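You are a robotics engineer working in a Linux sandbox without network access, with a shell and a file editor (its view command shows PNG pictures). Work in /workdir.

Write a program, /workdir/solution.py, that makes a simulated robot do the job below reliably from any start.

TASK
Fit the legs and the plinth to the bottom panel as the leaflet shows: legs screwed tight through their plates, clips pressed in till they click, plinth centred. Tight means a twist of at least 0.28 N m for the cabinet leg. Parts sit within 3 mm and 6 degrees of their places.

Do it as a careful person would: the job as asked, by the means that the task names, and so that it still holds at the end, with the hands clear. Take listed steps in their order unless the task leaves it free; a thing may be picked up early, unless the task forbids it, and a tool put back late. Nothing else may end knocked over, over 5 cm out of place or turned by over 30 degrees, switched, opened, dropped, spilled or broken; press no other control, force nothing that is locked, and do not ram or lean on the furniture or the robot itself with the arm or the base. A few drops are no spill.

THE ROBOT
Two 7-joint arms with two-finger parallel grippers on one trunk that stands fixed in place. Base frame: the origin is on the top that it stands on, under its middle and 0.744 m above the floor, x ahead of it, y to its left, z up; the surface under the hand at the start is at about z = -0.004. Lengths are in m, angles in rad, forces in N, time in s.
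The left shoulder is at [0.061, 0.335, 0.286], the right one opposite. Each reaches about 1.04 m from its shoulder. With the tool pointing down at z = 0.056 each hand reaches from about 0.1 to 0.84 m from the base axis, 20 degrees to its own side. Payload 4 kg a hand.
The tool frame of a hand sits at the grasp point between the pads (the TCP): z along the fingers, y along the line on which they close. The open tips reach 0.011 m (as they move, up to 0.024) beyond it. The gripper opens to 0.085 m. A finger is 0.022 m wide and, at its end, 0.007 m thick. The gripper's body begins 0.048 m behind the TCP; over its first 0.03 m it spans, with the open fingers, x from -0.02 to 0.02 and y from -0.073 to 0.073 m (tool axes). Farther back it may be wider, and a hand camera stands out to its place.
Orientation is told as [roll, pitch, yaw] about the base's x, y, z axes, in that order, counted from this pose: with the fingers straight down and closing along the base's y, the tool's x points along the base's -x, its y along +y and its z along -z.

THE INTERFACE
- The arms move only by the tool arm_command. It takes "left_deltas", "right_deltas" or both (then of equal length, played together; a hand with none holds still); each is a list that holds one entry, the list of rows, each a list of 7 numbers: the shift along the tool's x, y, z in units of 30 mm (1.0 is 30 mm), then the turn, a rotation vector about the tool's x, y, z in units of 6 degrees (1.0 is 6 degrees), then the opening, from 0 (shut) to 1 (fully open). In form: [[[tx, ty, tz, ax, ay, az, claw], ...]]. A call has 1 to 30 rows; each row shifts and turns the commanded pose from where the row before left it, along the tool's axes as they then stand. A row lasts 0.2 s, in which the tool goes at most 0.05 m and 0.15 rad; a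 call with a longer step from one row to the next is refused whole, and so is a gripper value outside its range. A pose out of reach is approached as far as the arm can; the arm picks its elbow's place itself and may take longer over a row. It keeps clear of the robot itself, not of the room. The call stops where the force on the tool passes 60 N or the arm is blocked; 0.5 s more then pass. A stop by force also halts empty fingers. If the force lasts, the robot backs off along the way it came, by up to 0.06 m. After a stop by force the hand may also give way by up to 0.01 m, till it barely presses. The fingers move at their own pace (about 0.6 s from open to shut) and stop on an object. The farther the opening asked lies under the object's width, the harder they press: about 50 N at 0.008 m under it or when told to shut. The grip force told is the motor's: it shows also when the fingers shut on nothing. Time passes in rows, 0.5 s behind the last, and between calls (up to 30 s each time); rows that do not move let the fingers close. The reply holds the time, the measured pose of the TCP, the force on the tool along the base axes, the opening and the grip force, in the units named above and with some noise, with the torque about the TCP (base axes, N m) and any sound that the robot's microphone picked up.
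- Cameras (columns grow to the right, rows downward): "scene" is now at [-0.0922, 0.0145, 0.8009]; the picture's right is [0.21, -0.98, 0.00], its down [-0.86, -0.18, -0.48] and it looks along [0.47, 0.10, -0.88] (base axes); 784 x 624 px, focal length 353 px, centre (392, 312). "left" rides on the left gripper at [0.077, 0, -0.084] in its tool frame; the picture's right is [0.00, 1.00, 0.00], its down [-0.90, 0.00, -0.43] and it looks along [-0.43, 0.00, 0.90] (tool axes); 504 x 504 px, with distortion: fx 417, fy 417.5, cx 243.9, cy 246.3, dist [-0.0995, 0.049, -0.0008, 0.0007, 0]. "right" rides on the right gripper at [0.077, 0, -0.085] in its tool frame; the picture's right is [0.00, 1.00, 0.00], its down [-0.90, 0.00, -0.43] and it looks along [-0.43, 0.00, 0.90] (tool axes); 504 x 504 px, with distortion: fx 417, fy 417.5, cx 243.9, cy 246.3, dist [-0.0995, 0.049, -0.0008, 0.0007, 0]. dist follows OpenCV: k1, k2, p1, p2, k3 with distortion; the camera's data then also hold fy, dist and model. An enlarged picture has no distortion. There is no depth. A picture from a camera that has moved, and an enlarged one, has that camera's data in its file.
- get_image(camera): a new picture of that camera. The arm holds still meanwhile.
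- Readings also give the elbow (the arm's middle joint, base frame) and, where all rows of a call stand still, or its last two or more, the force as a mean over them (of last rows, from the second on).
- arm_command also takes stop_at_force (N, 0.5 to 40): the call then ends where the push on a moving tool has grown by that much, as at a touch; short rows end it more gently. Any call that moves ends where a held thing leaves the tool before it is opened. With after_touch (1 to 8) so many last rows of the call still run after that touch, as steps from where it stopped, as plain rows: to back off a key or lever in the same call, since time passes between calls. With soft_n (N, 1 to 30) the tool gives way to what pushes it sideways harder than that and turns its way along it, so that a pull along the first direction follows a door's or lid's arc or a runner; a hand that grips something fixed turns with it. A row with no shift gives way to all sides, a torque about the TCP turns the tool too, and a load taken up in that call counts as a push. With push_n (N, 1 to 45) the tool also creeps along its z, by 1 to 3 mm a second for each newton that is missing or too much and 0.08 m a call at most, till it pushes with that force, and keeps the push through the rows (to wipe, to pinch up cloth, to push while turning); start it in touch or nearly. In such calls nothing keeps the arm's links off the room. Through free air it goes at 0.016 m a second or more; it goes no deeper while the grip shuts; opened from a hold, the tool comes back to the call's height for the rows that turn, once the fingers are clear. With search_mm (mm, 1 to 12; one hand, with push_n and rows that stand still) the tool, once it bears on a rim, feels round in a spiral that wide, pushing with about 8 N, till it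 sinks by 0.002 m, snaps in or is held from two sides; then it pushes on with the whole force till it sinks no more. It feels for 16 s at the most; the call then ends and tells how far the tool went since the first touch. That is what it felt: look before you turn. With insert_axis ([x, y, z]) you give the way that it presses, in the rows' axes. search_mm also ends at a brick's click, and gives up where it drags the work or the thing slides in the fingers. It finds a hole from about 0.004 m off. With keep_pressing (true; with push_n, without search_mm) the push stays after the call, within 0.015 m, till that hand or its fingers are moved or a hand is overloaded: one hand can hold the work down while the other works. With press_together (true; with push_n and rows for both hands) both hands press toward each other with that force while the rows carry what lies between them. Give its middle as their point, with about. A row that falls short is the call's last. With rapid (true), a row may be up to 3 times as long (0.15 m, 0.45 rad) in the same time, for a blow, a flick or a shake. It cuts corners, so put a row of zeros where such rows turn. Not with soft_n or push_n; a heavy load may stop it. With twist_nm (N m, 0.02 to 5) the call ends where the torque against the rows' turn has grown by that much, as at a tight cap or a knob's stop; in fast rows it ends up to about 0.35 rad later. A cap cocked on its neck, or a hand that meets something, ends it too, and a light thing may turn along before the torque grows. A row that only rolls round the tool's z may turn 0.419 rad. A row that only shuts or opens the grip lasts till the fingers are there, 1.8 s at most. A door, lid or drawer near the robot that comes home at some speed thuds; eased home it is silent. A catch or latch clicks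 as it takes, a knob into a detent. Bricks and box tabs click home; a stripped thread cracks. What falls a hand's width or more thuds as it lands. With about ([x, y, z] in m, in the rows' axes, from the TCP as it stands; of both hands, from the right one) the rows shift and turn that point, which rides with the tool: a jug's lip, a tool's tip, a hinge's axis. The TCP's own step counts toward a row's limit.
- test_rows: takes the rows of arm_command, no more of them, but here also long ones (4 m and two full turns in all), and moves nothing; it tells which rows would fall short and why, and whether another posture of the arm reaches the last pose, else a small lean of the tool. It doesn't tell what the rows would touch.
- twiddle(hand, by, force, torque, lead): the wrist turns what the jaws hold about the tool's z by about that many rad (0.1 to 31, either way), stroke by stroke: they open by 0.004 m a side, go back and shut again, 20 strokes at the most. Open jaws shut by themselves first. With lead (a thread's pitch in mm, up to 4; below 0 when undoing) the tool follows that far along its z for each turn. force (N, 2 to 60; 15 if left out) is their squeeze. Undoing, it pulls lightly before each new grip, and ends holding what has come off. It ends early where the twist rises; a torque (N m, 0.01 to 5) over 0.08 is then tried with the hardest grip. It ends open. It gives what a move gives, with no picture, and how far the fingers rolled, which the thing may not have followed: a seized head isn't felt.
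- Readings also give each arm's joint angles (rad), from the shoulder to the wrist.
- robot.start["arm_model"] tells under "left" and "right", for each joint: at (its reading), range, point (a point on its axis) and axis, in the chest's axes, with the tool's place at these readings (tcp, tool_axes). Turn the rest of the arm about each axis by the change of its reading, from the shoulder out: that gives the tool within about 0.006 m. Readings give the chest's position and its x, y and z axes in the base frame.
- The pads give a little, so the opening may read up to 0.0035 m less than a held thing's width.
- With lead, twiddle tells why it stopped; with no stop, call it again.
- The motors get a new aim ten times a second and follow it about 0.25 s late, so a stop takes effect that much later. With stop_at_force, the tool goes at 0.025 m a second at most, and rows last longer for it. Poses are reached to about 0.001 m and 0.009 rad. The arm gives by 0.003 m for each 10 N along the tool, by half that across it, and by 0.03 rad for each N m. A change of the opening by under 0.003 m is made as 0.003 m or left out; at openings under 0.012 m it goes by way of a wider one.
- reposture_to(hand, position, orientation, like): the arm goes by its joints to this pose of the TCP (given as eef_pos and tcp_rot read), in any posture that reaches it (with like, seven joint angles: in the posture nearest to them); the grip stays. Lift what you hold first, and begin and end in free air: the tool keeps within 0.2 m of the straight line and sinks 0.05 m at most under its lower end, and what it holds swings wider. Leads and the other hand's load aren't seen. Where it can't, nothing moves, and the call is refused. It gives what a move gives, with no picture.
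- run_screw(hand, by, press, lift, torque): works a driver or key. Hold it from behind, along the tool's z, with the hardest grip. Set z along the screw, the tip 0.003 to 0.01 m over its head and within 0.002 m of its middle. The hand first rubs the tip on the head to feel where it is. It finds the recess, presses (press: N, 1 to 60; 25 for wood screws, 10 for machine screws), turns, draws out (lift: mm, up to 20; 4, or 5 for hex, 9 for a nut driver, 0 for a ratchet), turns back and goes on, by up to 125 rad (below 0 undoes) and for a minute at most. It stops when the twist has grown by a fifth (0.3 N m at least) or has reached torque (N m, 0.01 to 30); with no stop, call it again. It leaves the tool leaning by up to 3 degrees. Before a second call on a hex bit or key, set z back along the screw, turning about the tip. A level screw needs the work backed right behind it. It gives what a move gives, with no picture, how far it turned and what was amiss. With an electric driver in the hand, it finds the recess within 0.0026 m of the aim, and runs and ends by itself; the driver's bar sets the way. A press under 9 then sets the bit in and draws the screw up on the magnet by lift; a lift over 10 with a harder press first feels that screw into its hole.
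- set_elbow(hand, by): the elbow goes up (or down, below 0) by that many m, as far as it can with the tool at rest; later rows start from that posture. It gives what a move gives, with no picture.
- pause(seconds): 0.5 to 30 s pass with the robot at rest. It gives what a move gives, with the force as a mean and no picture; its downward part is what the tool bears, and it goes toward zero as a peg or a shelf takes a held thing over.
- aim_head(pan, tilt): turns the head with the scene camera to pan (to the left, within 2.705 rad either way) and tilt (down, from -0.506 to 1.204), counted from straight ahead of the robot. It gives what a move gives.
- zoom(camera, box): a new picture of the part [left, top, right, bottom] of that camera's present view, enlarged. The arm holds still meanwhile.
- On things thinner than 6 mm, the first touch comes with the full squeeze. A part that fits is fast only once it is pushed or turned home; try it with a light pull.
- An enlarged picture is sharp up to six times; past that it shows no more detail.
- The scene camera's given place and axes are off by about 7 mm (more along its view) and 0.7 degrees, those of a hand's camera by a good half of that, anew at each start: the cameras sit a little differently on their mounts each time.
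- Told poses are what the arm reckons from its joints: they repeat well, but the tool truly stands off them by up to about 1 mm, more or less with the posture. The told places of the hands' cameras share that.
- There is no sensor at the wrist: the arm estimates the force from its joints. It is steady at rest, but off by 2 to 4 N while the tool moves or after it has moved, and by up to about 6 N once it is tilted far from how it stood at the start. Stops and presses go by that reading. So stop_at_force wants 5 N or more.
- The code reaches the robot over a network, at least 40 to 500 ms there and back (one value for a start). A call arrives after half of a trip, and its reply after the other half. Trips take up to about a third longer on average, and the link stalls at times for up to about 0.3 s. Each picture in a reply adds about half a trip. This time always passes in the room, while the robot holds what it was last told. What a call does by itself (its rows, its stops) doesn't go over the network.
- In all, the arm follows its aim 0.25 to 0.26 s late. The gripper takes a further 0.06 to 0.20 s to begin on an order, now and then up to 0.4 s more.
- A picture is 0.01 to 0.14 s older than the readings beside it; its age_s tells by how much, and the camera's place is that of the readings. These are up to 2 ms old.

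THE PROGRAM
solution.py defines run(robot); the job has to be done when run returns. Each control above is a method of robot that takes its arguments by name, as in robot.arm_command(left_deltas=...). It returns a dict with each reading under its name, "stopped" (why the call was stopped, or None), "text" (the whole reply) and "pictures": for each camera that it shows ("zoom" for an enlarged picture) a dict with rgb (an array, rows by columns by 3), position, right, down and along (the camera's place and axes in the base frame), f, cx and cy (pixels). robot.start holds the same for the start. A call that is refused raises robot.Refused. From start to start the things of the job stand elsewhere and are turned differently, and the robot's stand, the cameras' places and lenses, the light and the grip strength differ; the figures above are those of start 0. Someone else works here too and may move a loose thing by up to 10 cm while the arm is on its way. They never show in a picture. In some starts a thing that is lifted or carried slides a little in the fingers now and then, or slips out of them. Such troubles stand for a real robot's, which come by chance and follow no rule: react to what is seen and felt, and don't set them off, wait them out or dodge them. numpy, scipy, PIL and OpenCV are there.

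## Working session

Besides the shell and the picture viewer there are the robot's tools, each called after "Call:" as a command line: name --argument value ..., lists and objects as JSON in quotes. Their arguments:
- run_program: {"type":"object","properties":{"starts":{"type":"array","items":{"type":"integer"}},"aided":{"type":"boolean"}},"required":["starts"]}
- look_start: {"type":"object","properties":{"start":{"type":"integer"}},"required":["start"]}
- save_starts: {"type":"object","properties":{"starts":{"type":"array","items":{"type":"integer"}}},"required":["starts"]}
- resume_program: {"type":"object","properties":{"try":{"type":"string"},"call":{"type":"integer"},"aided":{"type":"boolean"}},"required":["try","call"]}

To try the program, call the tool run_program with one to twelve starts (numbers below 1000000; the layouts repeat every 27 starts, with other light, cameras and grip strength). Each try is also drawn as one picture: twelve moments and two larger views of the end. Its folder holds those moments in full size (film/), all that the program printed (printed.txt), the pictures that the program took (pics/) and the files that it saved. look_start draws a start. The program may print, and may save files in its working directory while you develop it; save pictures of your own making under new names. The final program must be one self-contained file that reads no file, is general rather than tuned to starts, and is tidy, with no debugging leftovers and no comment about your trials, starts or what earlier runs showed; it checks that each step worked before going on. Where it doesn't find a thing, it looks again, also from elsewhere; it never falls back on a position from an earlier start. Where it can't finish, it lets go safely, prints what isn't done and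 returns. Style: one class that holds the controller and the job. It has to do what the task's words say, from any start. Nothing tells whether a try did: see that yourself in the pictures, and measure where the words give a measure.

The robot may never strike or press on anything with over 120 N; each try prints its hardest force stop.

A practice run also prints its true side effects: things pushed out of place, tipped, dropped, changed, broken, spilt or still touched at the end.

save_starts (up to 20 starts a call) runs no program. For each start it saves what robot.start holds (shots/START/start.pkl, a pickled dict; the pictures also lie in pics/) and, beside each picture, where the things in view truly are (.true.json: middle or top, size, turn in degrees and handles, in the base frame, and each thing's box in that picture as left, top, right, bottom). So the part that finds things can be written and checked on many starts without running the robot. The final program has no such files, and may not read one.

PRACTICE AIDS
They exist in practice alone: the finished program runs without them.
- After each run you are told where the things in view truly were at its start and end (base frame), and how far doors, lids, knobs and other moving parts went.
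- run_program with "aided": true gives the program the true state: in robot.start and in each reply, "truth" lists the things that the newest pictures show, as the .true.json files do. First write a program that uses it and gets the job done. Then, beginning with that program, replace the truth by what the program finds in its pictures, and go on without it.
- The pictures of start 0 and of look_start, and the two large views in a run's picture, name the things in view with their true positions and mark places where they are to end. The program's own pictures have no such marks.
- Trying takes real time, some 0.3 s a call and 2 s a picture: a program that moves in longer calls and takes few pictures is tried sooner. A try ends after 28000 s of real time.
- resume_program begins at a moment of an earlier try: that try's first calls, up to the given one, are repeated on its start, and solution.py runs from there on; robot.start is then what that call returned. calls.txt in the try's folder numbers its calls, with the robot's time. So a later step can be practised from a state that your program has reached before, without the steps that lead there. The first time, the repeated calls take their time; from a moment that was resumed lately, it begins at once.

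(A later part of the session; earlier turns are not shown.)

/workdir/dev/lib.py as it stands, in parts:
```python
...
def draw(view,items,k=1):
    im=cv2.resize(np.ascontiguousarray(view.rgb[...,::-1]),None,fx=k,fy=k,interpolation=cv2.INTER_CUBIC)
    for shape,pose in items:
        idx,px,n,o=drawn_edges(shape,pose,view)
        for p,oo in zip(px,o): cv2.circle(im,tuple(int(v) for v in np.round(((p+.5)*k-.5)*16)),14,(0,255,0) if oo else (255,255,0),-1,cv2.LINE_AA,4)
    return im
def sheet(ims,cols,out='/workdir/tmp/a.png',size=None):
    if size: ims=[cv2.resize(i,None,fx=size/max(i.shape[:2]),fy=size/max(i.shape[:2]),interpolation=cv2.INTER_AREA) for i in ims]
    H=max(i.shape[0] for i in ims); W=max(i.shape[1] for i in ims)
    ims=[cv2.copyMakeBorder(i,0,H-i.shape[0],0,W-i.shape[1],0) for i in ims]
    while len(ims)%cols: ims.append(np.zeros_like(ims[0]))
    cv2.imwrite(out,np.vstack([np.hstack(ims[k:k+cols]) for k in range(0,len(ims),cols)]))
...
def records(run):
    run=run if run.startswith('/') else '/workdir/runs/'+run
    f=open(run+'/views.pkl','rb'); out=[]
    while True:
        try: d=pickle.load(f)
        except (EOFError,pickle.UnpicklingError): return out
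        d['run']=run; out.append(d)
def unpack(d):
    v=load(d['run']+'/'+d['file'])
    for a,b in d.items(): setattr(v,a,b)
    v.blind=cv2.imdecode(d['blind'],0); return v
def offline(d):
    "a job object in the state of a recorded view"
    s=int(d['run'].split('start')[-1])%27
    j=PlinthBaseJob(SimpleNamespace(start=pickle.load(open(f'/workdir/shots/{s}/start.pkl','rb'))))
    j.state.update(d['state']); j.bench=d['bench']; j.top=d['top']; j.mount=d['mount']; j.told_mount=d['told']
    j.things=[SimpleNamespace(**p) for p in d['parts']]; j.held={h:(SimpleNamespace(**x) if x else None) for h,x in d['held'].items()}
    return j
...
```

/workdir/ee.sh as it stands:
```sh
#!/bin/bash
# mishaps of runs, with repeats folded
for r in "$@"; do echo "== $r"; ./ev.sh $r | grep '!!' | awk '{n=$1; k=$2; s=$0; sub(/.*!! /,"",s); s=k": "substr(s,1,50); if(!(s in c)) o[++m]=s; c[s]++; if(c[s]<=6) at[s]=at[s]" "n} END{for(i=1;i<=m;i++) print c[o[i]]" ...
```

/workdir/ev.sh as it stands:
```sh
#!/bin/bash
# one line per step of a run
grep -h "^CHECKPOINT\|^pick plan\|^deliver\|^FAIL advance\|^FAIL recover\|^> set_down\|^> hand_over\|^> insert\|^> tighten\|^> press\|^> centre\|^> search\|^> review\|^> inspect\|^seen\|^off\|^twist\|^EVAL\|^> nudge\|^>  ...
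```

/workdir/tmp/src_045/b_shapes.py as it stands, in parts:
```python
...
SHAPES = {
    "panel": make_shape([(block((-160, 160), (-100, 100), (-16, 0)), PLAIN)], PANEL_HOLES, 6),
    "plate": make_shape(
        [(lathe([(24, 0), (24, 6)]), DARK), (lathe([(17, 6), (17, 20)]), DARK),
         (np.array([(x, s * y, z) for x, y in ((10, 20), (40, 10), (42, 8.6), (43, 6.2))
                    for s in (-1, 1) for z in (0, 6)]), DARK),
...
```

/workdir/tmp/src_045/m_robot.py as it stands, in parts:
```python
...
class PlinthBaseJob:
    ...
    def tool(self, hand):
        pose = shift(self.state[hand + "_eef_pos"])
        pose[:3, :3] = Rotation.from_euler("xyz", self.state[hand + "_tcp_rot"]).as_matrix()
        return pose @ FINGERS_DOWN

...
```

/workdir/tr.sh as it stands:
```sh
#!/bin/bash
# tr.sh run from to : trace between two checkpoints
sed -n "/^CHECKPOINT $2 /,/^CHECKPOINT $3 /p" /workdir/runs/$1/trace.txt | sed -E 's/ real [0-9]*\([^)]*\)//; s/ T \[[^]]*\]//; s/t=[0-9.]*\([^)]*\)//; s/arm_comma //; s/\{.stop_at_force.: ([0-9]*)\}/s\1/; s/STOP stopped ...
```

Call:
run_program --starts '[119,121,123,124,125,126,132]' --aided true

```text
start 119: the program ran to its end; ended at 1628 s after 930 calls; force stops 0; side effects: none; picture: runs/045_start119/film.png
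truly, at the start (base frame, m): bottom panel middle [0.325, 0.065, 0.005], turned -98.0 degrees; leg plate middle [0.634, 0.309, 0.011], turned -140.0 degrees; leg plate middle [0.233, 0.292, 0.014], turned -180.0 degrees; leg plate middle [0.39, 0.414, 0.017], turned -98.0 degrees; leg plate middle [0.372, 0.547, 0.011], turned 162.0 degrees; plinth board middle [0.471, -0.014, 0.041], turned -103.0 degrees; cabinet leg middle [0.399, -0.219, 0.014], turned -18.0 degrees; cabinet leg middle [0.152, -0.206, 0.014], turned 1.0 degrees; cabinet leg middle [0.268, -0.136, 0.017], turned -125.0 degrees; cabinet leg middle [0.398, -0.3, 0.014], turned -131.0 degrees; plinth clip middle [0.244, 0.436, 0.007], turned -103.0 degrees; plinth clip middle [0.157, 0.064, 0.007], turned 177.0 degrees; leaflet middle [0.583, -0.245, 0.13], turned -98.0 degrees; plate holder middle [0.382, 0.359, 0.004], turned -98.0 degrees; plinth rest middle [0.471, -0.014, 0.01], turned -103.0 degrees; leg holder middle [0.271, -0.257, 0.017], turned -93.0 degrees
truly, at the end (base frame, m): bottom panel middle [0.323, 0.078, 0.005], turned -106.0 degrees; leg plate middle [0.242, -0.026, 0.019], turned -106.0 degrees; leg plate middle [0.405, 0.18, 0.019], turned 74.0 degrees; leg plate middle [0.338, -0.053, 0.019], turned -106.0 degrees; leg plate middle [0.309, 0.208, 0.019], turned 74.0 degrees; plinth board middle [0.239, 0.103, 0.055], turned -106.0 degrees; cabinet leg middle [0.306, 0.199, 0.049], turned -129.0 degrees; cabinet leg middle [0.244, -0.016, 0.049], turned 66.0 degrees; cabinet leg middle [0.402, 0.171, 0.049], turned -111.0 degrees; cabinet leg middle [0.34, -0.044, 0.049], turned -125.0 degrees; plinth clip middle [0.252, 0.15, 0.022], turned -106.0 degrees; plinth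 clip middle [0.225, 0.054, 0.022], turned 74.0 degrees; plinth rest middle [0.471, -0.014, 0.01], turned -103.0 degrees; plate holder middle [0.383, 0.359, 0.004], turned -98.0 degrees; leg holder middle [0.271, -0.258, 0.017], turned -93.0 degrees
All parts are fitted.
EVAL  plate xy1.1 z0 leg xy0.9 z0 clip xy0.4 z1 plinth xy1.0 z0

start 121: the program ran to its end; ended at 1785 s after 1046 calls; force stops 0; side effects: none; picture: runs/045_start121/film.png
truly, at the start (base frame, m): bottom panel middle [0.327, 0.1, 0.004], turned -101.0 degrees; leg plate middle [0.261, 0.529, 0.01], turned -111.0 degrees; leg plate middle [0.648, 0.398, 0.01], turned 104.0 degrees; leg plate middle [0.213, 0.424, 0.01], turned -94.0 degrees; leg plate middle [0.564, 0.364, 0.01], turned 80.0 degrees; plinth board middle [0.482, 0.096, 0.04], turned -105.0 degrees; cabinet leg middle [0.103, -0.059, 0.012], turned -163.0 degrees; cabinet leg middle [0.391, -0.228, 0.012], turned -9.0 degrees; cabinet leg middle [0.334, -0.098, 0.012], turned 106.0 degrees; cabinet leg middle [0.049, -0.183, 0.012], turned -40.0 degrees; plinth clip middle [0.185, 0.219, 0.005], turned -128.0 degrees; plinth clip middle [0.567, 0.179, 0.005], turned 49.0 degrees; plate holder middle [0.401, 0.391, 0.003], turned -101.0 degrees; plinth rest middle [0.482, 0.096, 0.009], turned -105.0 degrees; leg holder middle [0.269, -0.195, 0.016], turned -101.0 degrees; leaflet middle [0.546, -0.256, 0.128], turned -101.0 degrees
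truly, at the end (base frame, m): bottom panel middle [0.328, 0.101, 0.004], turned -110.0 degrees; leg plate middle [0.239, 0.003, 0.017], turned -110.0 degrees; leg plate middle [0.322, 0.233, 0.017], turned 70.0 degrees; leg plate middle [0.334, -0.031, 0.017], turned -111.0 degrees; leg plate middle [0.416, 0.199, 0.017], turned 70.0 degrees; plinth board middle [0.245, 0.132, 0.054], turned -110.0 degrees; cabinet leg middle [0.243, 0.013, 0.047], turned -160.0 degrees; cabinet leg middle [0.337, -0.021, 0.047], turned 80.0 degrees; cabinet leg middle [0.319, 0.223, 0.047], turned 151.0 degrees; cabinet leg middle [0.413, 0.189, 0.047], turned 173.0 degrees; plinth clip middle [0.262, 0.178, 0.02], turned -110.0 degrees; plinth clip middle [0.228, 0.084, 0.02], turned -110.0 degrees; plinth rest middle [0.482, 0.096, 0.009], turned -105.0 degrees; plate holder middle [0.401, 0.391, 0.003], turned -101.0 degrees; leg holder middle [0.269, -0.195, 0.016], turned -101.0 degrees
All parts are fitted.
EVAL  plate xy1.1 z1 leg xy0.5 z1 clip xy0.4 z0 plinth xy1.0 z0

start 123: the program ran to its end; ended at 839 s after 515 calls; force stops 0; side effects: none; picture: runs/045_start123/film.png
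truly, at the start (base frame, m): bottom panel middle [0.275, 0.092, 0.002], turned -85.0 degrees; leg plate middle [0.527, 0.436, 0.008], turned 17.0 degrees; leg plate middle [0.406, 0.407, 0.008], turned -137.0 degrees; leg plate middle [0.553, 0.238, 0.008], turned 89.0 degrees; leg plate middle [0.085, 0.056, 0.008], turned -173.0 degrees; plinth board middle [0.421, 0.143, 0.038], turned -85.0 degrees; cabinet leg middle [0.322, -0.37, 0.011], turned -91.0 degrees; cabinet leg middle [0.065, -0.154, 0.011], turned -59.0 degrees; cabinet leg middle [0.402, -0.066, 0.015], turned 166.0 degrees; cabinet leg middle [0.375, -0.103, 0.011], turned 58.0 degrees; plinth rest middle [0.421, 0.143, 0.007], turned -85.0 degrees; leaflet middle [0.593, -0.154, 0.127], turned -85.0 degrees; leg holder middle [0.298, -0.208, 0.014], turned -85.0 degrees; plate holder middle [0.266, 0.392, 0.001], turned -85.0 degrees
truly, at the end (base frame, m): bottom panel middle [0.275, 0.092, 0.002], turned -85.0 degrees; leg plate middle [0.234, -0.034, 0.016], turned -85.0 degrees; leg plate middle [0.315, 0.217, 0.016], turned 94.0 degrees; leg plate middle [0.215, 0.209, 0.016], turned 95.0 degrees; leg plate middle [0.334, -0.026, 0.016], turned -85.0 degrees; plinth board middle [0.421, 0.143, 0.038], turned -85.0 degrees; cabinet leg middle [0.322, -0.37, 0.011], turned -91.0 degrees; cabinet leg middle [0.065, -0.154, 0.011], turned -59.0 degrees; cabinet leg middle [0.525, 0.342, 0.011], turned -25.0 degrees; cabinet leg middle [0.419, -0.354, 0.011], turned -61.0 degrees; plinth clip middle [0.08, 0.538, 0.004], turned -13.0 degrees; bush plate middle [0.324, -0.532, 0.0], turned -85.0 degrees; leg holder middle [0.298, -0.208, 0.014], turned -85.0 degrees; jig fence middle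 [0.413, -0.58, 0.001], turned -85.0 degrees; plinth rest middle [0.421, 0.143, 0.007], turned -85.0 degrees; leaflet middle [0.593, -0.154, 0.127], turned -85.0 degrees
Not done: leg, clip, plinth
EVAL  plate xy1.9 z0 leg xy340.9 z35 clip xy12568.5 z8982 plinth xy240.9 z14

start 124: the program ran to its end; ended at 1581 s after 905 calls; force stops 0; side effects: none; picture: runs/045_start124/film.png
truly, at the start (base frame, m): bottom panel middle [0.293, -0.108, 0.007], turned -107.0 degrees; leg plate middle [0.512, 0.185, 0.013], turned -91.0 degrees; leg plate middle [0.247, 0.145, 0.013], turned -120.0 degrees; leg plate middle [0.388, 0.357, 0.013], turned -168.0 degrees; leg plate middle [0.376, 0.138, 0.019], turned -101.0 degrees; plinth board middle [0.445, -0.228, 0.043], turned -111.0 degrees; cabinet leg middle [0.328, -0.611, 0.016], turned 6.0 degrees; cabinet leg middle [0.038, -0.487, 0.016], turned 87.0 degrees; cabinet leg middle [0.355, -0.456, 0.016], turned -179.0 degrees; cabinet leg middle [0.266, -0.3, 0.016], turned -76.0 degrees; plinth clip middle [0.186, 0.212, 0.008], turned -6.0 degrees; plinth clip middle [0.256, 0.299, 0.008], turned 33.0 degrees; leaflet middle [0.554, -0.442, 0.131], turned -101.0 degrees; leg holder middle [0.239, -0.4, 0.074], turned 76.0 degrees; plinth rest middle [0.445, -0.228, 0.012], turned -111.0 degrees; plate holder middle [0.383, 0.172, 0.006], turned -101.0 degrees
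truly, at the end (base frame, m): bottom panel middle [0.292, -0.104, 0.007], turned -112.0 degrees; leg plate middle [0.292, -0.235, 0.021], turned -112.0 degrees; leg plate middle [0.384, -0.009, 0.021], turned 68.0 degrees; leg plate middle [0.199, -0.198, 0.021], turned -112.0 degrees; leg plate middle [0.291, 0.027, 0.021], turned 68.0 degrees; plinth board middle [0.21, -0.07, 0.057], turned 68.0 degrees; cabinet leg middle [0.203, -0.188, 0.051], turned -43.0 degrees; cabinet leg middle [0.296, -0.226, 0.051], turned -117.0 degrees; cabinet leg middle [0.38, -0.019, 0.051], turned 127.0 degrees; cabinet leg middle [0.288, 0.019, 0.051], turned 66.0 degrees; plinth clip middle [0.191, -0.117, 0.023], turned 69.0 degrees; plinth clip middle [0.229, -0.024, 0.023], turned -112.0 degrees; plinth rest middle [0.445, -0.228, 0.012], turned -111.0 degrees; leg holder middle [0.239, -0.4, 0.074], turned 76.0 degrees; plate holder middle [0.383, 0.172, 0.006], turned -101.0 degrees
All parts are fitted.
EVAL  plate xy1.1 z0 leg xy1.3 z0 clip xy0.8 z0 plinth xy1.1 z0

start 125: the program ran to its end; ended at 1751 s after 864 calls; force stops 0; side effects: none; picture: runs/045_start125/film.png
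truly, at the start (base frame, m): bottom panel middle [0.292, 0.0, 0.0], turned 9.0 degrees; leg plate middle [0.271, 0.503, 0.006], turned -176.0 degrees; leg plate middle [0.38, 0.311, 0.012], turned -81.0 degrees; leg plate middle [0.138, 0.213, 0.006], turned 97.0 degrees; leg plate middle [0.306, 0.299, 0.012], turned -81.0 degrees; plinth board middle [0.488, 0.127, 0.036], turned -87.0 degrees; cabinet leg middle [0.51, -0.249, 0.009], turned 78.0 degrees; cabinet leg middle [0.479, -0.16, 0.009], turned 20.0 degrees; cabinet leg middle [0.221, -0.263, 0.009], turned -65.0 degrees; cabinet leg middle [0.278, -0.435, 0.009], turned 168.0 degrees; plinth clip middle [0.53, 0.318, 0.002], turned 45.0 degrees; leg holder middle [0.388, -0.248, 0.012], turned -77.0 degrees; plinth rest middle [0.488, 0.127, 0.005], turned -87.0 degrees; leaflet middle [0.668, -0.187, 0.125], turned -81.0 degrees; bush plate middle [0.427, -0.583, -0.002], turned -81.0 degrees; jig fence middle [0.519, -0.625, -0.001], turned -81.0 degrees
truly, at the end (base frame, m): bottom panel middle [0.292, 0.002, 0.0], turned 5.0 degrees; leg plate middle [0.418, -0.037, 0.014], turned 5.0 degrees; leg plate middle [0.166, 0.04, 0.014], turned -175.0 degrees; leg plate middle [0.408, 0.063, 0.014], turned 5.0 degrees; leg plate middle [0.176, -0.06, 0.014], turned -174.0 degrees; plinth board middle [0.3, -0.086, 0.05], turned -175.0 degrees; cabinet leg middle [0.185, -0.059, 0.044], turned -99.0 degrees; cabinet leg middle [0.399, 0.062, 0.044], turned -177.0 degrees; cabinet leg middle [0.408, -0.037, 0.044], turned -151.0 degrees; cabinet leg middle [0.176, 0.041, 0.044], turned -176.0 degrees; plinth clip middle [0.25, -0.091, 0.017], turned -175.0 degrees; plinth clip middle [0.35,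 -0.081, 0.017], turned -174.0 degrees; plinth rest middle [0.488, 0.127, 0.005], turned -87.0 degrees; leg holder middle [0.388, -0.248, 0.012], turned -77.0 degrees; leaflet middle [0.668, -0.187, 0.125], turned -81.0 degrees; plate holder middle [0.301, 0.333, -0.001], turned -81.0 degrees
All parts are fitted.
EVAL  plate xy1.7 z0 leg xy1.4 z0 clip xy1.0 z1 plinth xy0.5 z0

start 126: the program ran to its end; ended at 1607 s after 879 calls; force stops 0; side effects: none; picture: runs/045_start126/film.png
truly, at the start (base frame, m): bottom panel middle [0.305, -0.15, 0.001], turned 87.0 degrees; leg plate middle [0.547, 0.121, 0.007], turned -23.0 degrees; leg plate middle [0.199, 0.12, 0.009], turned 72.0 degrees; leg plate middle [0.438, 0.312, 0.008], turned 138.0 degrees; leg plate middle [0.148, 0.24, 0.007], turned -166.0 degrees; plinth board middle [0.47, -0.071, 0.037], turned -93.0 degrees; cabinet leg middle [0.46, -0.285, 0.017], turned 169.0 degrees; cabinet leg middle [0.418, -0.387, 0.01], turned -107.0 degrees; cabinet leg middle [0.346, -0.546, 0.01], turned 49.0 degrees; cabinet leg middle [0.029, -0.208, 0.01], turned -138.0 degrees; plinth clip middle [0.415, 0.06, 0.003], turned 174.0 degrees; plinth clip middle [0.346, 0.367, 0.003], turned -108.0 degrees; leaflet middle [0.59, -0.385, 0.126], turned -92.0 degrees; plinth rest middle [0.47, -0.071, 0.006], turned -93.0 degrees; leg holder middle [0.29, -0.403, 0.068], turned 88.0 degrees; plate holder middle [0.328, 0.196, 0.0], turned -92.0 degrees
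truly, at the end (base frame, m): bottom panel middle [0.306, -0.149, 0.001], turned 82.0 degrees; leg plate middle [0.338, -0.277, 0.015], turned -98.0 degrees; leg plate middle [0.274, -0.022, 0.015], turned 83.0 degrees; leg plate middle [0.24, -0.263, 0.015], turned -98.0 degrees; leg plate middle [0.373, -0.035, 0.015], turned 82.0 degrees; plinth board middle [0.394, -0.161, 0.051], turned -98.0 degrees; cabinet leg middle [0.272, -0.031, 0.045], turned -37.0 degrees; cabinet leg middle [0.34, -0.267, 0.045], turned -43.0 degrees; cabinet leg middle [0.241, -0.253, 0.045], turned 52.0 degrees; cabinet leg middle [0.371, -0.045, 0.045], turned -111.0 degrees; plinth clip middle [0.387, -0.211, 0.018], turned -98.0 degrees; plinth clip middle [0.4, -0.112, 0.018], turned 83.0 degrees; plate holder middle [0.329, 0.193, 0.0], turned -93.0 degrees; leg holder middle [0.29, -0.403, 0.068], turned 88.0 degrees; plinth rest middle [0.47, -0.071, 0.006], turned -93.0 degrees; hinge holder middle [0.234, 0.62, 0.002], turned -92.0 degrees
All parts are fitted.
EVAL  plate xy0.9 z0 leg xy0.2 z0 clip xy0.8 z1 plinth xy0.9 z0

start 132: the program ran to its end; ended at 1749 s after 1036 calls; force stops 0; side effects: none; picture: runs/045_start132/film.png
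truly, at the start (base frame, m): bottom panel middle [0.286, 0.305, 0.0], turned -84.0 degrees; leg plate middle [0.508, 0.679, 0.006], turned 125.0 degrees; leg plate middle [0.542, 0.362, 0.006], turned 28.0 degrees; leg plate middle [0.072, 0.601, 0.006], turned 150.0 degrees; leg plate middle [0.52, 0.5, 0.006], turned -64.0 degrees; plinth board middle [0.449, 0.298, 0.036], turned -91.0 degrees; cabinet leg middle [0.068, 0.174, 0.009], turned 53.0 degrees; cabinet leg middle [0.324, -0.147, 0.009], turned 96.0 degrees; cabinet leg middle [0.452, 0.066, 0.009], turned 59.0 degrees; cabinet leg middle [0.096, 0.052, 0.009], turned 123.0 degrees; plinth clip middle [0.494, 0.573, 0.001], turned -91.0 degrees; leg holder middle [0.3, -0.006, 0.012], turned -89.0 degrees; leaflet middle [0.598, 0.027, 0.124], turned -89.0 degrees; plate holder middle [0.308, 0.594, -0.001], turned -89.0 degrees; plinth rest middle [0.449, 0.298, 0.005], turned -91.0 degrees
truly, at the end (base frame, m): bottom panel middle [0.283, 0.31, 0.0], turned -90.0 degrees; leg plate middle [0.232, 0.432, 0.014], turned 90.0 degrees; leg plate middle [0.334, 0.189, 0.014], turned -91.0 degrees; leg plate middle [0.233, 0.188, 0.014], turned -90.0 degrees; leg plate middle [0.333, 0.432, 0.014], turned 90.0 degrees; plinth board middle [0.195, 0.311, 0.05], turned -90.0 degrees; cabinet leg middle [0.333, 0.422, 0.044], turned -98.0 degrees; cabinet leg middle [0.233, 0.422, 0.044], turned -143.0 degrees; cabinet leg middle [0.234, 0.198, 0.044], turned -25.0 degrees; cabinet leg middle [0.334, 0.198, 0.044], turned -157.0 degrees; plinth clip middle [0.195, 0.359, 0.016], turned 90.0 degrees; plinth clip middle [0.195, 0.259, 0.016], turned -90.0 degrees; plinth rest middle [0.448, 0.298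, 0.005], turned -91.0 degrees; plate holder middle [0.308, 0.594, -0.001], turned -89.0 degrees; leg holder middle [0.3, -0.006, 0.012], turned -89.0 degrees
All parts are fitted.
EVAL  plate xy1.1 z0 leg xy1.0 z0 clip xy1.0 z0 plinth xy1.0 z0
```

```bash
cd /workdir; ./ee.sh 045_start{119,121,124,125,126,132}; ./ev.sh 045_start123 | cut -c1-200
```

```text
== 045_start119
1x plate: stopped in row 1 (left hand): the held thing left  @ 133
1x leg: stopped (left hand): the held thing left the tool; @ 337
== 045_start121
1x plate: stopped (left hand): the held thing left the tool; @ 170
1x plate: the plate is not where it was @ 173
1x plate: reposture_to was refused: it found no way there; n @ 207
1x leg: stopped in row 4 (left hand): the held thing left  @ 386
1x clip: stopped (right hand): the held thing left the tool @ 823
1x clip: the clip is not where it was @ 826
== 045_start124
1x leg: the leg is not where it was @ 323
== 045_start125
== 045_start126
1x plate: stopped (left hand): the held thing left the tool; @ 110
== 045_start132
#0 plate
68 plate @0.386,-0.065 0.49/0.83 pick l 0.6/4.6
82 plate [inf 4 ] set_down
90 plate @0.092,0.058 0.66/1.12 pick l 0.3/0.3
105 plate insert (0.1 0.3 -0.8)
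118 plate @0.553,0.23 0.70/1.17 pick r 0.3/0.3
136 plate insert (0.2 -0.1 7.1) (-0.0 0.1 7.0) (0.6 -0.2 7.5) (1.2 -0.4 7.7) (0.3 -0.0 7.6) (0.6 1.1 7.5) (-1.3 1.4 5.9) (-2.2 0.8 5.5) (-0.8 -1.7 8.4) (0.7 -0.2 7.5) !! the plate does not go in
212 plate [inf 5 None] set_down
221 plate @0.412,0.415 0.61/1.06 pick l 0.9/1.7
236 plate insert (0.1 -0.1 -0.9)
251 plate @0.52,0.437 0.72/1.20 pick l 0.2/0.2
267 plate insert (0.3 -0.5 -0.6)
280 plate @0.089,0.165 0.73/1.15 pick r 0.1/0.1
297 plate insert (-0.1 -0.6 -0.6)
310 plate review
317 plate
317 plate
317 plate
317 plate
317 leg @0.389,-0.104 0.57/0.90 pick r 3.4/7.6
331 leg [inf 30 5] hand_over
335 leg [inf 30 5] hand_over
338 leg [inf 30 5] hand_over
341 leg [inf 30 5] hand_over !! the fingers did not close on the part
355 leg [inf 27 7] hand_over
358 leg [inf 27 6] hand_over !! the fingers did not close on the part
373 leg [inf 25 8] hand_over !! the fingers did not close on the part
385 leg [inf 22 9] hand_over !! the fingers did not close on the part
399 leg [inf 20 9] hand_over
403 leg [inf 21 9] hand_over
406 leg [inf 23 12] hand_over !! the fingers did not close on the part
421 leg [inf 18 10] hand_over
424 leg [inf 16 12] hand_over !! the fingers did not close on the part
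436 leg [inf 13 10] hand_over
439 leg [inf 14 13] hand_over
442 leg [inf 13 13] hand_over
445 leg [inf 16 11] hand_over
448 leg [inf 15 10] hand_over
451 leg [inf 13 11] hand_over
455 leg [inf 14 10] hand_over
458 leg [inf 14 11] hand_over
461 leg [inf 14 11] hand_over
465 leg [inf 15 11] hand_over
469 leg [inf 14 10] hand_over !! reposture_to was refused: it found no way there; nothing 
472 leg [inf 12 10] hand_over !! the fingers did not close on the part
484 leg [inf 14 9] hand_over
487 leg [inf 12 9] hand_over !! the fingers did not close on the part
499 leg [inf 12 11] hand_over
503 leg [inf 10 9] hand_over
512 end EVAL  plate xy1.9 z0 leg xy340.9 z35 clip xy12568.5 z8982 pl
```

```bash
cd /workdir && ./tr.sh 045_start123 317 358 150; grep "^in hand" runs/045_start123/trace.txt | tail -62 | sed 's/in hand //' | awk '{printf "%s ", $NF}'; echo; grep -n "view .* look_at" runs/045_start123/trace.txt | awk '{print $3}' | paste -sd' '; cat dev/t73.py
```

```text
CHECKPOINT 317 plate
CHECKPOINT 317 plate
CHECKPOINT 317 plate
CHECKPOINT 317 plate
CHECKPOINT 317 leg
view 117 right scan
#320  r p [0.3359 -0.1143 0.1419] F [-2.6 -1.0 0.3] w 0.0852 0.0   
view 118 right scan
#322  r p [0.3716 -0.0787 0.1421] F [-1.7 -3.3 0.7] w 0.0852 0.1   
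view 119 right scan
seen leg p=(390.8 -103.5 8.0) r=(117.6 -5.0 -134.8) 0.57 0.90 moved [1.7413 0.7501 1.3926]
pick plan right 3.4 of 7.6 w8 [0. 0. 0.] p=(-15.6 0.0 -14.0) r=(0.0 -90.0 0.0)
#324  r p [0.3713 -0.0791 0.1419] F [-1.6 -2.7 1.0] w 0.0223 0.1   
view 120 right look_at
before grasp p=(-0.0 0.1 -0.2) r=(0.0 0.0 -0.0) 0.63
#327  r p [0.4064 -0.1043 0.0568] F [1.2 -0.6 -0.8] w 0.0223 0.0   
view 121 right look_at
before grasp p=(-0.0 0.1 -0.1) r=(0.1 0.0 -0.0) 0.57
#329  r p [0.4073 -0.1033 0.0212] F [-0.4 -0.7 -0.9] w 0.0223 0.0 s9  
#330  r p [0.4074 -0.1034 0.0213] F [-0.3 -0.7 -1.1] w 0.0072 44.4   
#331  r p [0.4074 -0.1039 0.1018] F [-2.0 -2.1 -0.9] w 0.0072 44.7   
CHECKPOINT 331 leg
view 122 right look_at
in hand p=(13.3 -0.4 0.2) r=(0.6 42.7 -0.2) 0.48
deliver inf 30.081108707410355 5.42757944871396
view 123 right look_at
in hand p=(0.5 -0.4 14.1) r=(0.4 -0.1 0.0) 0.48
CHECKPOINT 335 leg
view 124 right look_at
in hand p=(-1.0 -0.4 14.9) r=(0.2 1.3 -0.1) 0.72
deliver inf 30.120730843238604 5.329181230487662
view 125 right look_at
in hand p=(0.3 -0.8 20.5) r=(0.0 -0.0 -0.2) 0.67
CHECKPOINT 338 leg
view 126 right look_at
in hand p=(-0.3 -1.3 -8.8) r=(0.3 0.1 -0.1) 0.67
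deliver inf 30.112481292242364 5.324971767067057
view 127 right look_at
in hand p=(0.1 -0.8 -4.3) r=(-0.1 -0.0 -0.1) 0.66
CHECKPOINT 341 leg
view 128 right look_at
in hand p=(-0.2 -0.6 0.1) r=(0.1 0.0 -0.0) 0.68
deliver inf 30.109931132456875 5.323232812809026
view 129 right look_at
in hand p=(-0.0 -0.8 -0.2) r=(-0.1 0.3 -0.1) 0.58
#345  l p [-0.0657 0.875 0.4969] F [1.9 -0.5 2.2] w 0.0556 0.1   
view 130 right look_at
in hand p=(0.1 -0.6 -0.2) r=(0.2 0.2 -0.1) 0.61
#350  l p [0.3337 -0.0527 0.1529] F [-0.6 1.2 0.7] w 0.0556 0.0   
#351  l p [0.3211 -0.0788 0.1354] F [0.4 1.6 1.0] w 0.0556 0.1 s7  
short of the part p=(-0.3 -0.0 -0.8) r=(0.3 0.1 -0.2)
#352  l p [0.321 -0.0789 0.1357] F [-0.3 0.2 1.6] w 0.0 35.9   
#353  l p [0.321 -0.0789 0.1357] F [-0.3 0.2 1.6] w 0.0559 0.1   
#354  l p [0.3476 -0.0205 0.1748] F [-1.1 -0.9 0.4] w 0.0559 0.0   
FAIL hand_over the fingers did not close on the part
FAIL deliver the fingers did not close on the part
FAIL advance the fingers did not close on the part
#355  r p [0.3478 -0.2076 0.1088] F [-1.2 -1.5 -0.7] w 0.0072 45.0   
CHECKPOINT 355 leg
view 131 right look_at
in hand p=(0.0 -0.7 -0.1) r=(0.1 -0.0 -0.1) 0.60
deliver inf 27.785753434803294 7.200365241661576
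view 132 right look_at
in hand p=(-8.6 -0.3 0.6) r=(-0.5 -6.9 0.2) 0.41
CHECKPOINT 358 leg
0.67 0.67 0.66 0.68 0.58 0.61 0.60 0.41 0.57 0.61 0.60 0.59 0.49 0.58 0.51 0.59 0.61 0.59 0.56 0.64 0.64 0.65 0.64 0.61 0.62 0.64 0.65 0.65 0.65 0.66 0.71 0.76 0.73 0.71 0.67 0.64 0.66 0.73 0.70 0.70 0.72 0.68 0.60 0.59 0.64 0.65 0.62 0.60 0.40 0.61 0.64 0.58 0.59 0.61 0.62 0.62 0.49 0.51 0.70 0.54 0.52 0.63 
36 37 38 39 43 44 45 46 49 53 54 55 56 59 60 61 62 63 64 65 66 67 68 69 70 71 72 73 74 75 76 77 78 82 83 87 88 89 90 93 97 98 99 100 103 107 108 109 110 113 120 121 122 123 124 125 126 127 128 129 130 131 132 133 134 135 136 137 138 139 140 141 142 143 144 145 146 147 148 149 150 151 152 153 154 155 156 157 158 159 160 161 162 163 164 165 166 167 168 169 170 171 172 173 174 175 176 177 178 179 180 181 182 183 184 185 186
exec(open('/workdir/dev/lib.py').read())
log=lambda *a:None
run=sys.argv[1]; R=records(run); ims=[]
for n in map(int,sys.argv[2:]):
    d=R[n]; v=unpack(d); j=offline(d)
    items=[(SHAPES[h.kind],j.tool(k)@h.pose) for k,h in j.held.items() if h]
    im=draw(v,items); cv2.putText(im,str(n),(5,25),0,0.8,(0,0,255),2); ims.append(im)
    print(n,[(t['name'][-5:],t['centre'],t['yaw'],t['tilt']) for t in d['truth'] or [] if t['name']=='plinth clip'])
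sheet(ims,3,size=400)
```

```bash
cd /workdir && export OMP_NUM_THREADS=1; python3 dev/t73.py 045_start123 119 121 122 123 124 126 128 135 160 >/dev/null
```

```text
(no output)
```

View /workdir/tmp/a.png

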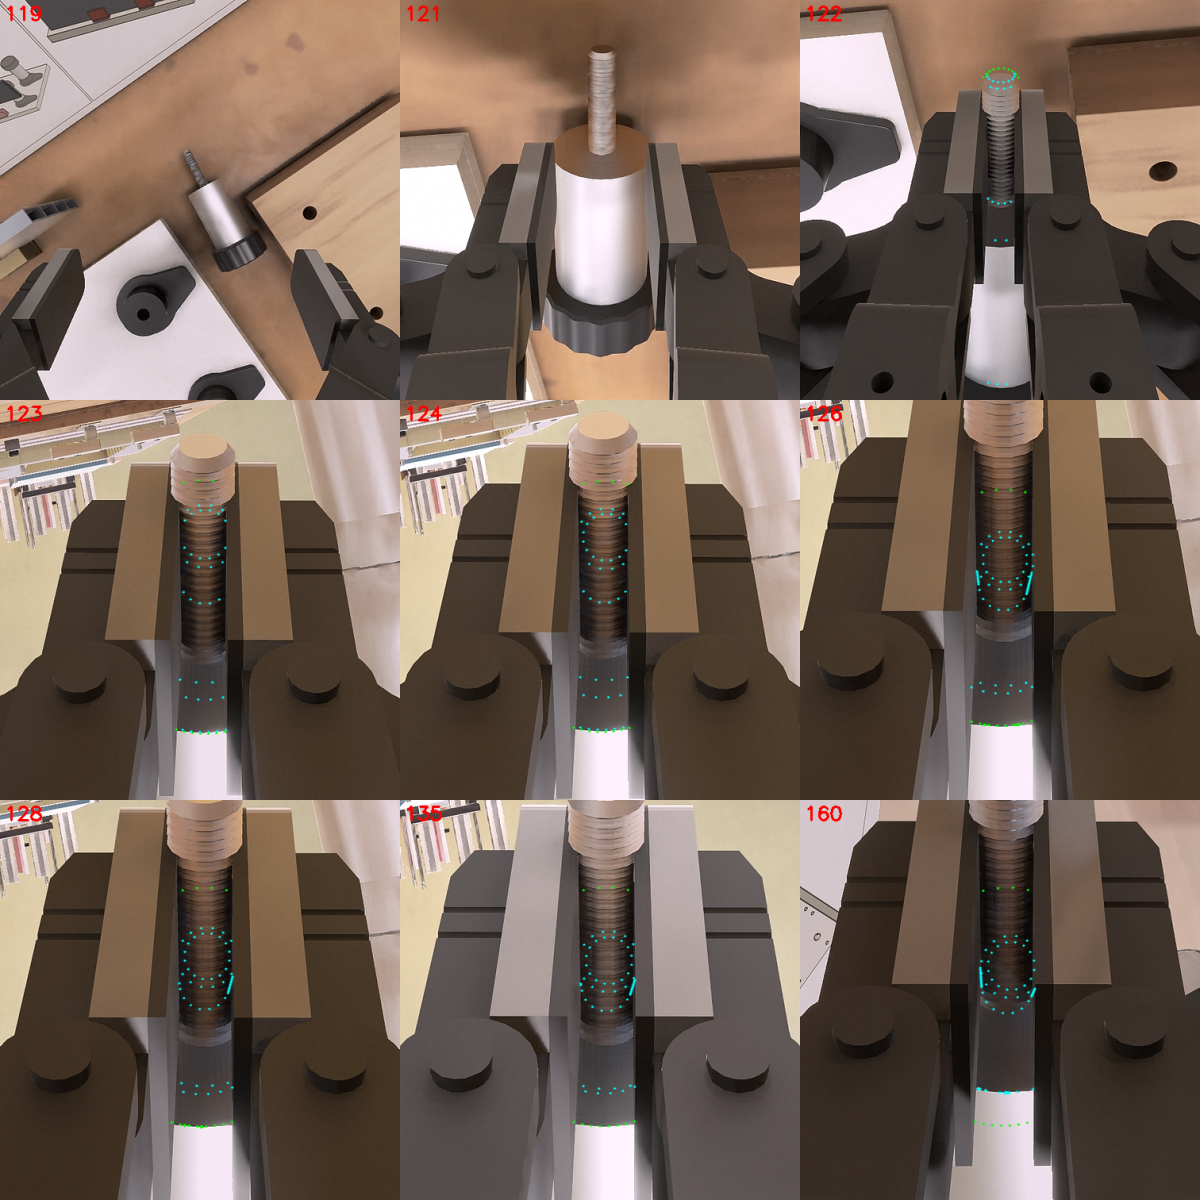

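```bash
cd /workdir && cat src/g_grasps.py; sed -n 120,216p src/f_find.py
```

```text
# ---------------------------------------------------------------- grasps and seats

def make_grasps(rows):
    """Grasps from rows of: the point gripped (mm), the jaws' turn, the tilt about them, width, cost, fit for fitting."""
    points, jaws, tilt, width, cost, final = map(np.array, zip(*rows))
    back = (0.009 - finger_reach(width * 1e-3))[:, None] * Z
    poses = shift(points * 1e-3) @ turn(np.radians(jaws)) @ turn(Y, np.radians(tilt)) @ FINGERS_DOWN @ shift(back)
    return SimpleNamespace(pose=poses, width=width * 1e-3, cost=cost, final=final)


# A positive tilt leans the hand so that its camera is on top.
GRASPS = {
    "plate": make_grasps(
        [((0, 0, 13.3 + 4 * np.cos(np.radians(tilt)) + 6 * abs(np.sin(np.radians(tilt)))), bearing * Z, tilt, 34,
          abs(tilt - 10) / 60 + 0.8 * max(np.cos(np.radians(bearing)) + 0.3, 0), -30 <= tilt <= 60)
         for bearing in range(0, 360, 15) for tilt in (-80, -30, -15, 0, 15, 30, 45, 60, 80)]
        + [((0, 0, 3), bearing * Z, tilt, 48, 1.5, False)
           for bearing in (-40, 0, 40, 140, 180, 220) for tilt in range(90, 271, 30)]),
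    "leg": make_grasps(
        [((0, 0, 57), 0 * Z, tilt, 41.4, abs(tilt + 35) / 100, -50 <= tilt <= -10) for tilt in range(-130, 131, 10)]
        + [((0, 0, 22), 0 * Z, tilt, 30, 1.5, False) for tilt in (-120, -90, -60, 60, 90, 120, 140)]
        + [((0, 0, -14), 0 * Z, tilt, 7.8, 2.5, False) for tilt in (-120, -90, 90, 120, 140)]
        + [((0, -14.5, 32), 90 * X, 0, 64, 3, False), ((0, 14.5, 32), -90 * X, 0, 64, 3, False)]),
    "clip": make_grasps(
        [(place_of(turn(Z, np.radians(bearing)) @ turn(Y, np.radians(tilt)), out * Z) + 12 * Z, bearing * Z, tilt, width,
          out / 10 + 0.5 * (tilt < 0), -45 <= tilt <= 65)
         for bearing, width in ((90, 34), (0, 19)) for tilt in range(-180, 180, 10) for out in (3, 6.5, 10)]
        + [(place_of(turn(X, np.radians(roll)) @ turn(Y, np.radians(tilt)), 3 * Z) + 8.5 * Z, roll * X, tilt, 31, 2, False)
           for roll in (-90, 90) for tilt in range(-90, 90, 15)]),
    "plinth": make_grasps(
        [((x, 0, 60), 0 * Z, tilt, 10, abs(x) / 60 + abs(tilt) / 40, True)
         for x in (-60, -30, 0, 30, 60) for tilt in (-30, -15, 0, 15, 30, 45)]
        + [((x, -out - tilt / 8, 38), 90 * X, tilt, 76, out / 3 + abs(x) / 60, False)
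           for x in range(-120, 121, 30) for tilt in (0, 20) for out in (6, 9)]),
}
LEG_HOLDS = make_grasps([((0, 0, 57), 0 * Z, tilt, 41.4, abs(tilt) / 100, True) for tilt in range(-70, 71, 10)])
TWISTS = make_grasps([((0, 0, 52), 0 * Z, tilt, 41.4, abs(tilt) / 12, True) for tilt in (0, -10, 10, -20, 20, 30)])
CLIP_HOLDS = make_grasps([((0, 0, 17), bearing * Z, tilt, width, abs(tilt) / 30 + bearing / 90, True)
                          for bearing, width in ((0, 19), (90, 34)) for tilt in range(-40, 61, 10)])
PRESSES = make_grasps([((0, 0, 40.5 + abs(tilt) / 6), bearing * Z, tilt, 0, abs(bearing - 90) / 60 + abs(tilt) / 8, True)
                       for bearing in (45, 70, 90, 110, 135) for tilt in (0, -8, 8, -16, 16, 24)])
# How a part may be approached: the play beside each finger, the hand's turn out of line, and the added cost.
APPROACHES = ([(0.007, 0 * X, 0), (0.0025, 0 * X, 1)]
              + [(0.005, vector, 6) for vector in grid(0.26, 0, 0.26, step=0.25) if vector.any()])
SAME_WAYS = {"plate": turn(Z, [0]), "leg": turn(Z, np.arange(24) * np.pi / 12),
             "clip": turn(Z, [0, np.pi]), "plinth": turn(Z, [0, np.pi])}
SEATS = {"plate": shift(SOCKETS) @ turn(Z, np.pi * (SOCKETS[:, 0] < 0)), "leg": shift(SOCKETS + 0.02 * Z),
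         "clip": shift(CLIP_SEATS), "plinth": shift([CLIP_SEATS.mean(0) + 0.004 * Z])}
# How far a part goes into its seat, and how far it still stands out before it is made fast.
DEPTH = {"plate": 0.008, "leg": 0.032, "clip": 0.007, "plinth": 0.02}
PROUD = {"plate": 0.0, "leg": 0.004, "clip": 0.001, "plinth": 0.0}
# The offsets from its seat at which a part is tried, one after the other.
AROUND = shift(lathe([(0.0015, 0), (0.003, 0)], sides=6))
MISSES = {"plate": [*turn(Z, [0, 0, 0.05, -0.05]), *AROUND[:6]], "leg": [*turn(Z, [0, 0]), *AROUND],
          "clip": [*turn(Z, [0, 0]), *AROUND], "plinth": shift(np.outer([0, 1, -1, 2, -2, 3, -3, 4, -4], 0.0007 * Y))}


def lifted(tools, height):
    """The tool poses, raised along the way up between the jaws."""
    jaws = tools[..., :3, 1]
    return shift(height * unit(Z - jaws * jaws[..., 2:])) @ tools


def askew(grasps, vector):
    """The grasps, turned about the middle between the pads; a light part comes round as the fingers shut."""
    pads = shift(np.outer(finger_reach(grasps.width) - 0.009, Z))
    return SimpleNamespace(**{**vars(grasps), "pose": grasps.pose @ pads @ turn(vector) @ inverse(pads)})


def rolled_level(pose):
    """A leg's pose, turned about its own axis till its y is level."""
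    return pose @ turn(Z, np.arctan2(pose[2, 1], pose[2, 0]))


def gripping_balls(width, play):
    """The hand's balls, with the fingers both open by the play and shut on that width."""
    return np.vstack([hand_balls(min(width + 2 * play, FULL_OPENING)), hand_balls(width)[PAD_BALLS]])


def crowding(apart):
    """The cost of working with that gap between the arms."""
    return np.where(apart > 0.025, 25 * (0.08 - apart).clip(0), np.inf)


def passing_costs(kind, tool, width):
    """While one hand holds a part (tool: its pose on the part), the cost of the other's grasps, each way round."""
    grasps = GRASPS[kind]
    takers = SAME_WAYS[kind][:, None] @ grasps.pose
    facing, gap = takers[..., :3, 2] @ tool[:3, 2], np.zeros(takers.shape[:2])
    giver = carried_balls(gripping_balls(width, 0.007), tool)
    for width in np.unique(grasps.width):
        some = (facing < 0.35) & (grasps.width == width)
        if some.any():
            gap[some] = ball_gap(carried_balls(gripping_balls(width, 0.007), takers[some]), giver)
    return np.where(gap > 0.003, 250 * (0.007 - gap).clip(0), np.inf) + 0.5 * np.abs(facing + 0.2) + 4.5


@functools.cache
def passing_table(kind):
    """The cost of a hand-over from each grasp to each other."""
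    return np.array([passing_costs(kind, *grasp).min(0) for grasp in zip(GRASPS[kind].pose, GRASPS[kind].width)])
        eye = place_of(inverse(pose) @ view.pose)
        index = np.flatnonzero(((eye - shape.skin) * shape.outward).sum(1) > 0)
        index = index[~crossed(shape.solids, shape.skin[index], eye)]
        pixels = project(view, apply(pose, shape.skin[index]))
        index, pixels = index[in_sight(view, pixels)], pixels[in_sight(view, pixels)].round().astype(int)
        if len(index) > 20:
            inner = silhouette(view, shape, pose, 0.002)
            outer = silhouette(view, shape, pose, 0.007) & ~inner & (view.blind == 0)
            beyond = view.suits[shape.colour.min()][outer]
            rates.append(view.suits[shape.colour[index], pixels[:, 1], pixels[:, 0]].mean() - beyond.sum() / (len(beyond) + 1))
    return np.mean(rates) if rates else 0.0


def silhouette(view, shape, pose, margin):
    mask = np.zeros(view.blind.shape, np.uint8)
    width = int(2 * margin * view.f / length(place_of(pose) - place_of(view.pose))) + 1
    for corners in shape.pieces:
        hull = cv2.convexHull(project(view, apply(pose, corners)).clip(-9999, 9999).round().astype(np.int32))
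        cv2.fillConvexPoly(mask, hull, 1)
        cv2.polylines(mask, [hull], True, 1, min(width, 200))
    return mask > 0


def guess_poses(kind, view, spot, top):
    """The poses of a part at rest near the spot that suit one picture best, with their scores."""
    shape, reach, side = SHAPES[kind], 18, 75
    zoom = length(spot - place_of(view.pose)) / view.f / (0.0011 if kind == "clip" else 0.0019)
    centre = project(view, spot)
    pixels = centre + np.moveaxis(np.mgrid[-side:side + 1, -side:side + 1][::-1], 0, -1) / zoom
    blind = ~in_sight(view, pixels)
    maps = np.concatenate([edge_maps(sample(cv2.GaussianBlur(view.colour, (0, 0), 0.4 / zoom), pixels)),
                           [sample(suits, pixels) for suits in view.suits]])
    maps[:, blind] = 0.3
    windows = np.lib.stride_tricks.sliding_window_view(maps, (2 * reach + 1,) * 2, (1, 2))
    guesses = []
    for lying in RESTING[kind]:
        round_about = kind == "leg" and abs(lying[2, 2]) > 0.9
        found = []
        for yaw in np.linspace(0, 2 * np.pi, 1 if round_about else 40 if kind == "leg" else 24, endpoint=False):
            pose = turn(Z, yaw) @ lying @ shift(-shape.skin.mean(0))
            height = top + 0.003 - apply(pose, shape.corners)[:, 2].min()
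            placed = shift(back_project(view, centre, height)) @ pose
            eye = place_of(inverse(placed) @ view.pose)
            edges = visible_edges(shape, eye)[::2]
            skin = np.flatnonzero((unit(eye - shape.skin) * shape.outward).sum(1) > 0.3)[:50]
            at = project(view, apply(placed, np.vstack([shape.edge[edges], shape.skin[skin]])))
            along = project(view, apply(placed, shape.edge[edges] + shape.along[edges])) - at[:len(edges)]
            layers = np.r_[direction_layers(along[:, ::-1] * [1, -1]), 8 + shape.colour[skin]]
            column, row = (((at - centre) * zoom).round().astype(int) + side - reach).clip(0, 2 * (side - reach)).T
            weights = np.r_[np.full(len(edges), 1 / len(edges)), np.full(len(skin), 0.6 / len(skin))]
            scores = np.tensordot(weights.astype(np.float32), windows[layers, row, column], 1)
            offset = np.array(np.unravel_index(scores.argmax(), scores.shape))[::-1] - reach
            found.append((scores.max(), shift(back_project(view, centre + offset / zoom, height)) @ pose))
        peaks = [found[k] for k in range(len(found)) if found[k][0] >= max(found[k - 1][0], found[(k + 1) % len(found)][0])]
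        usual = 0.1 if lying is RESTING[kind][0] else 0
        guesses += [(score + usual, pose) for score, pose in sorted(peaks, key=lambda guess: -guess[0])[:2]]
    return sorted(guesses, key=lambda guess: -guess[0])


def settle_depth(shape, pose, views):
    """Slide a guess along the first view's line of sight to where the other views see the part."""
    sight = unit(place_of(views[0].pose) - place_of(pose))
    shifts = np.arange(-0.012, 0.05, 0.003)[:, None] * sight
    scores = -0.5 * length(shifts)
    for view in views[1:]:
        index, _, normals, _ = drawn_edges(shape, pose, view)
        if len(index) > 20:
            scores += score_shifts(view.edges, view.zoom, view, apply(pose, shape.edge[index]), direction_layers(normals), shifts)
    return shift(shifts[scores.argmax()]) @ pose


def fit_part(kind, pose, views, rough=7):
    shape = SHAPES[kind]
    pose, share = fit_pose(shape, pose, views, (*range(rough, 1, -1), 1.5, 1, 0.8))
    seen = min(1, 0.3 + np.mean([seen_share(view, shape, pose) for view in views]))
    return make_thing(kind, pose, (share + 0.5 * rate_part(shape, pose, views)) * seen, share)


def refit(kind, before, nudges, views, slack, maps=()):
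    """The part that fits close views best, and the colour maps if any, starting from the pose under each nudge."""
    def fit(guess, spans=(3, 2, 1.5, 1.5)):
        pose, share = fit_pose(SHAPES[kind], guess, views, spans, slack_in(guess, *slack))
        return make_thing(kind, pose, share + 0.5 * rate_part(SHAPES[kind], pose, maps), share)

    part = max(fit(before), fit(before, (1.5, 1.5, 1.5)), key=lambda other: other.merit)
    for _ in range(3):
        best = max(map(fit, nudges @ part.pose), key=lambda other: other.merit - 3 * length(place_of(other.pose - part.pose)))
        if best.merit < part.merit + 0.02:
            break
        part = best
    part.pose = fit(part.pose, (1, 0.7, 0.6, 0.6)).pose
    if kind == "plinth":
        # Its long edges do not tell where it is along its length.
        part.pose = part.pose @ shift(place_of(inverse(part.pose) @ before) * X)
    return part
```

```bash
cd /workdir && for r in $(grep -l "^pick plan.* w8 " runs/*/trace.txt); do r=$(basename $(dirname $r)); echo "== $r"; grep -A60 "^pick plan.* w8 " runs/$r/trace.txt | grep "^pick plan\|^in hand\|^FAIL advance\|^> hand_over\|^> set_down\|^> insert" | cut -c1-70 | head -9 | paste -sd'|' ; done; cat > tmp/q.py <<'E'
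exec(open('/workdir/dev/lib.py').read())
log=lambda *a:None
R=records('045_start123'); ims=[]
for n in (53,54,55,56,57,58,59,60,77):
    d=R[n]; v=unpack(d); j=offline(d)
    items=[(SHAPES[h.kind],j.tool(k)@h.pose) for k,h in j.held.items() if h]+[(SHAPES[t.kind],t.pose) for t in j.things if t.kind=='panel']
    im=draw(v,items); cv2.putText(im,str(n),(5,25),0,0.8,(0,0,255),2); ims.append(im)
sheet(ims,3,size=400)
E
python3 tmp/q.py; ./tr.sh 045_start123 136 212 | head -24
```

```text
== 025_start42
pick plan right 3.0 of 7.0 w8 [0. 0. 0.] p=(15.6 0.0 -14.0) r=(0.0 90.|in hand p=(-2.9 0.6 0.5) r=(-0.1 -0.1 -0.1) 0.75|> set_down |in hand p=(2.5 -0.0 0.4) r=(0.0 -0.1 0.0) 0.72|pick plan left 0.7 of 4.7 w41 [0. 0. 0.] p=(-13.3 0.0 59.3) r=(0.0 -80
== 033_start69
pick plan left 2.9 of 6.9 w8 [0. 0. 0.] p=(-15.6 0.0 -14.0) r=(0.0 -90|in hand p=(7.0 0.5 1.9) r=(0.4 7.3 -0.0) 0.41|> set_down |in hand p=(-0.3 0.0 0.6) r=(0.8 0.4 -0.0) 0.40|FAIL advance the leg is not where it was
== 043_start100
pick plan right 3.4 of 8.2 w8 [0. 0. 0.] p=(-15.6 0.0 -14.0) r=(0.0 -9|in hand p=(0.3 -0.1 0.2) r=(-0.2 0.6 -0.0) 0.35|> set_down |in hand p=(0.3 0.0 0.6) r=(-0.0 0.5 -0.0) 0.34|pick plan right 2.8 of 3.6 w41 [0. 0. 0.] p=(-10.3 0.0 65.7) r=(0.0 -5|in hand p=(1.4 0.4 -1.1) r=(1.0 -0.4 0.0) 0.88|> insert 
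== 045_start123
pick plan right 3.4 of 7.6 w8 [0. 0. 0.] p=(-15.6 0.0 -14.0) r=(0.0 -9|in hand p=(13.3 -0.4 0.2) r=(0.6 42.7 -0.2) 0.48|> hand_over |in hand p=(0.5 -0.4 14.1) r=(0.4 -0.1 0.0) 0.48|in hand p=(-1.0 -0.4 14.9) r=(0.2 1.3 -0.1) 0.72|> hand_over |in hand p=(0.3 -0.8 20.5) r=(0.0 -0.0 -0.2) 0.67|in hand p=(-0.3 -1.3 -8.8) r=(0.3 0.1 -0.1) 0.67|> hand_over 
CHECKPOINT 136 plate
view 55 right look_at
in hand p=(2.1 -0.3 6.1) r=(0.4 -0.0 0.6) 0.73
view 56 right look_at
in hand p=(0.0 0.0 -0.1) r=(0.4 0.0 -0.0) 0.73
view 57 right insert
#142  r p [0.314 0.2001 0.0661] F [0.2 -1.0 0.6] w 0.0329 43.3 s8  
view 58 right insert
panel p=(-0.4 0.8 0.4) r=(0.0 -0.0 0.1) 0.95
#144  r p [0.3138 0.201 0.0506] F [-0.1 -2.0 -0.3] w 0.0329 43.5   
#145  r p [0.314 0.2012 0.0511] F [-0.1 -2.1 -0.3] w 0.0329 44.5   
#146  r p [0.3144 0.2016 0.0445] F [-1.1 -1.4 0.2] w 0.0329 43.4 s7 STOP 
SHORT [0.3716 0.4872 7.037 ]
view 59 right look_at
in hand p=(-0.2 0.2 0.1) r=(0.6 -0.4 -0.1) 0.74
off p=(0.2 -0.1 7.1) r=(0.4 -0.4 -0.2)
#148  r p [0.3141 0.2013 0.0509] F [-1.4 -2.1 -0.3] w 0.0329 44.1   
view 60 right look_at
in hand p=(0.2 -0.3 -0.1) r=(0.3 -0.0 -0.0) 0.73
#150  r p [0.315 0.2006 0.0505] F [-1.5 -1.6 0.5] w 0.0329 43.3   
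#151  r p [0.3139 0.2019 0.0509] F [-0.9 0.0 0.0] w 0.0329 43.5   
#152  r p [0.314 0.2014 0.0446] F [-1.9 -1.5 0.6] w 0.0329 43.6 s7 STOP 
SHORT [0.0305 0.2155 7.0237]
view 61 right look_at
```

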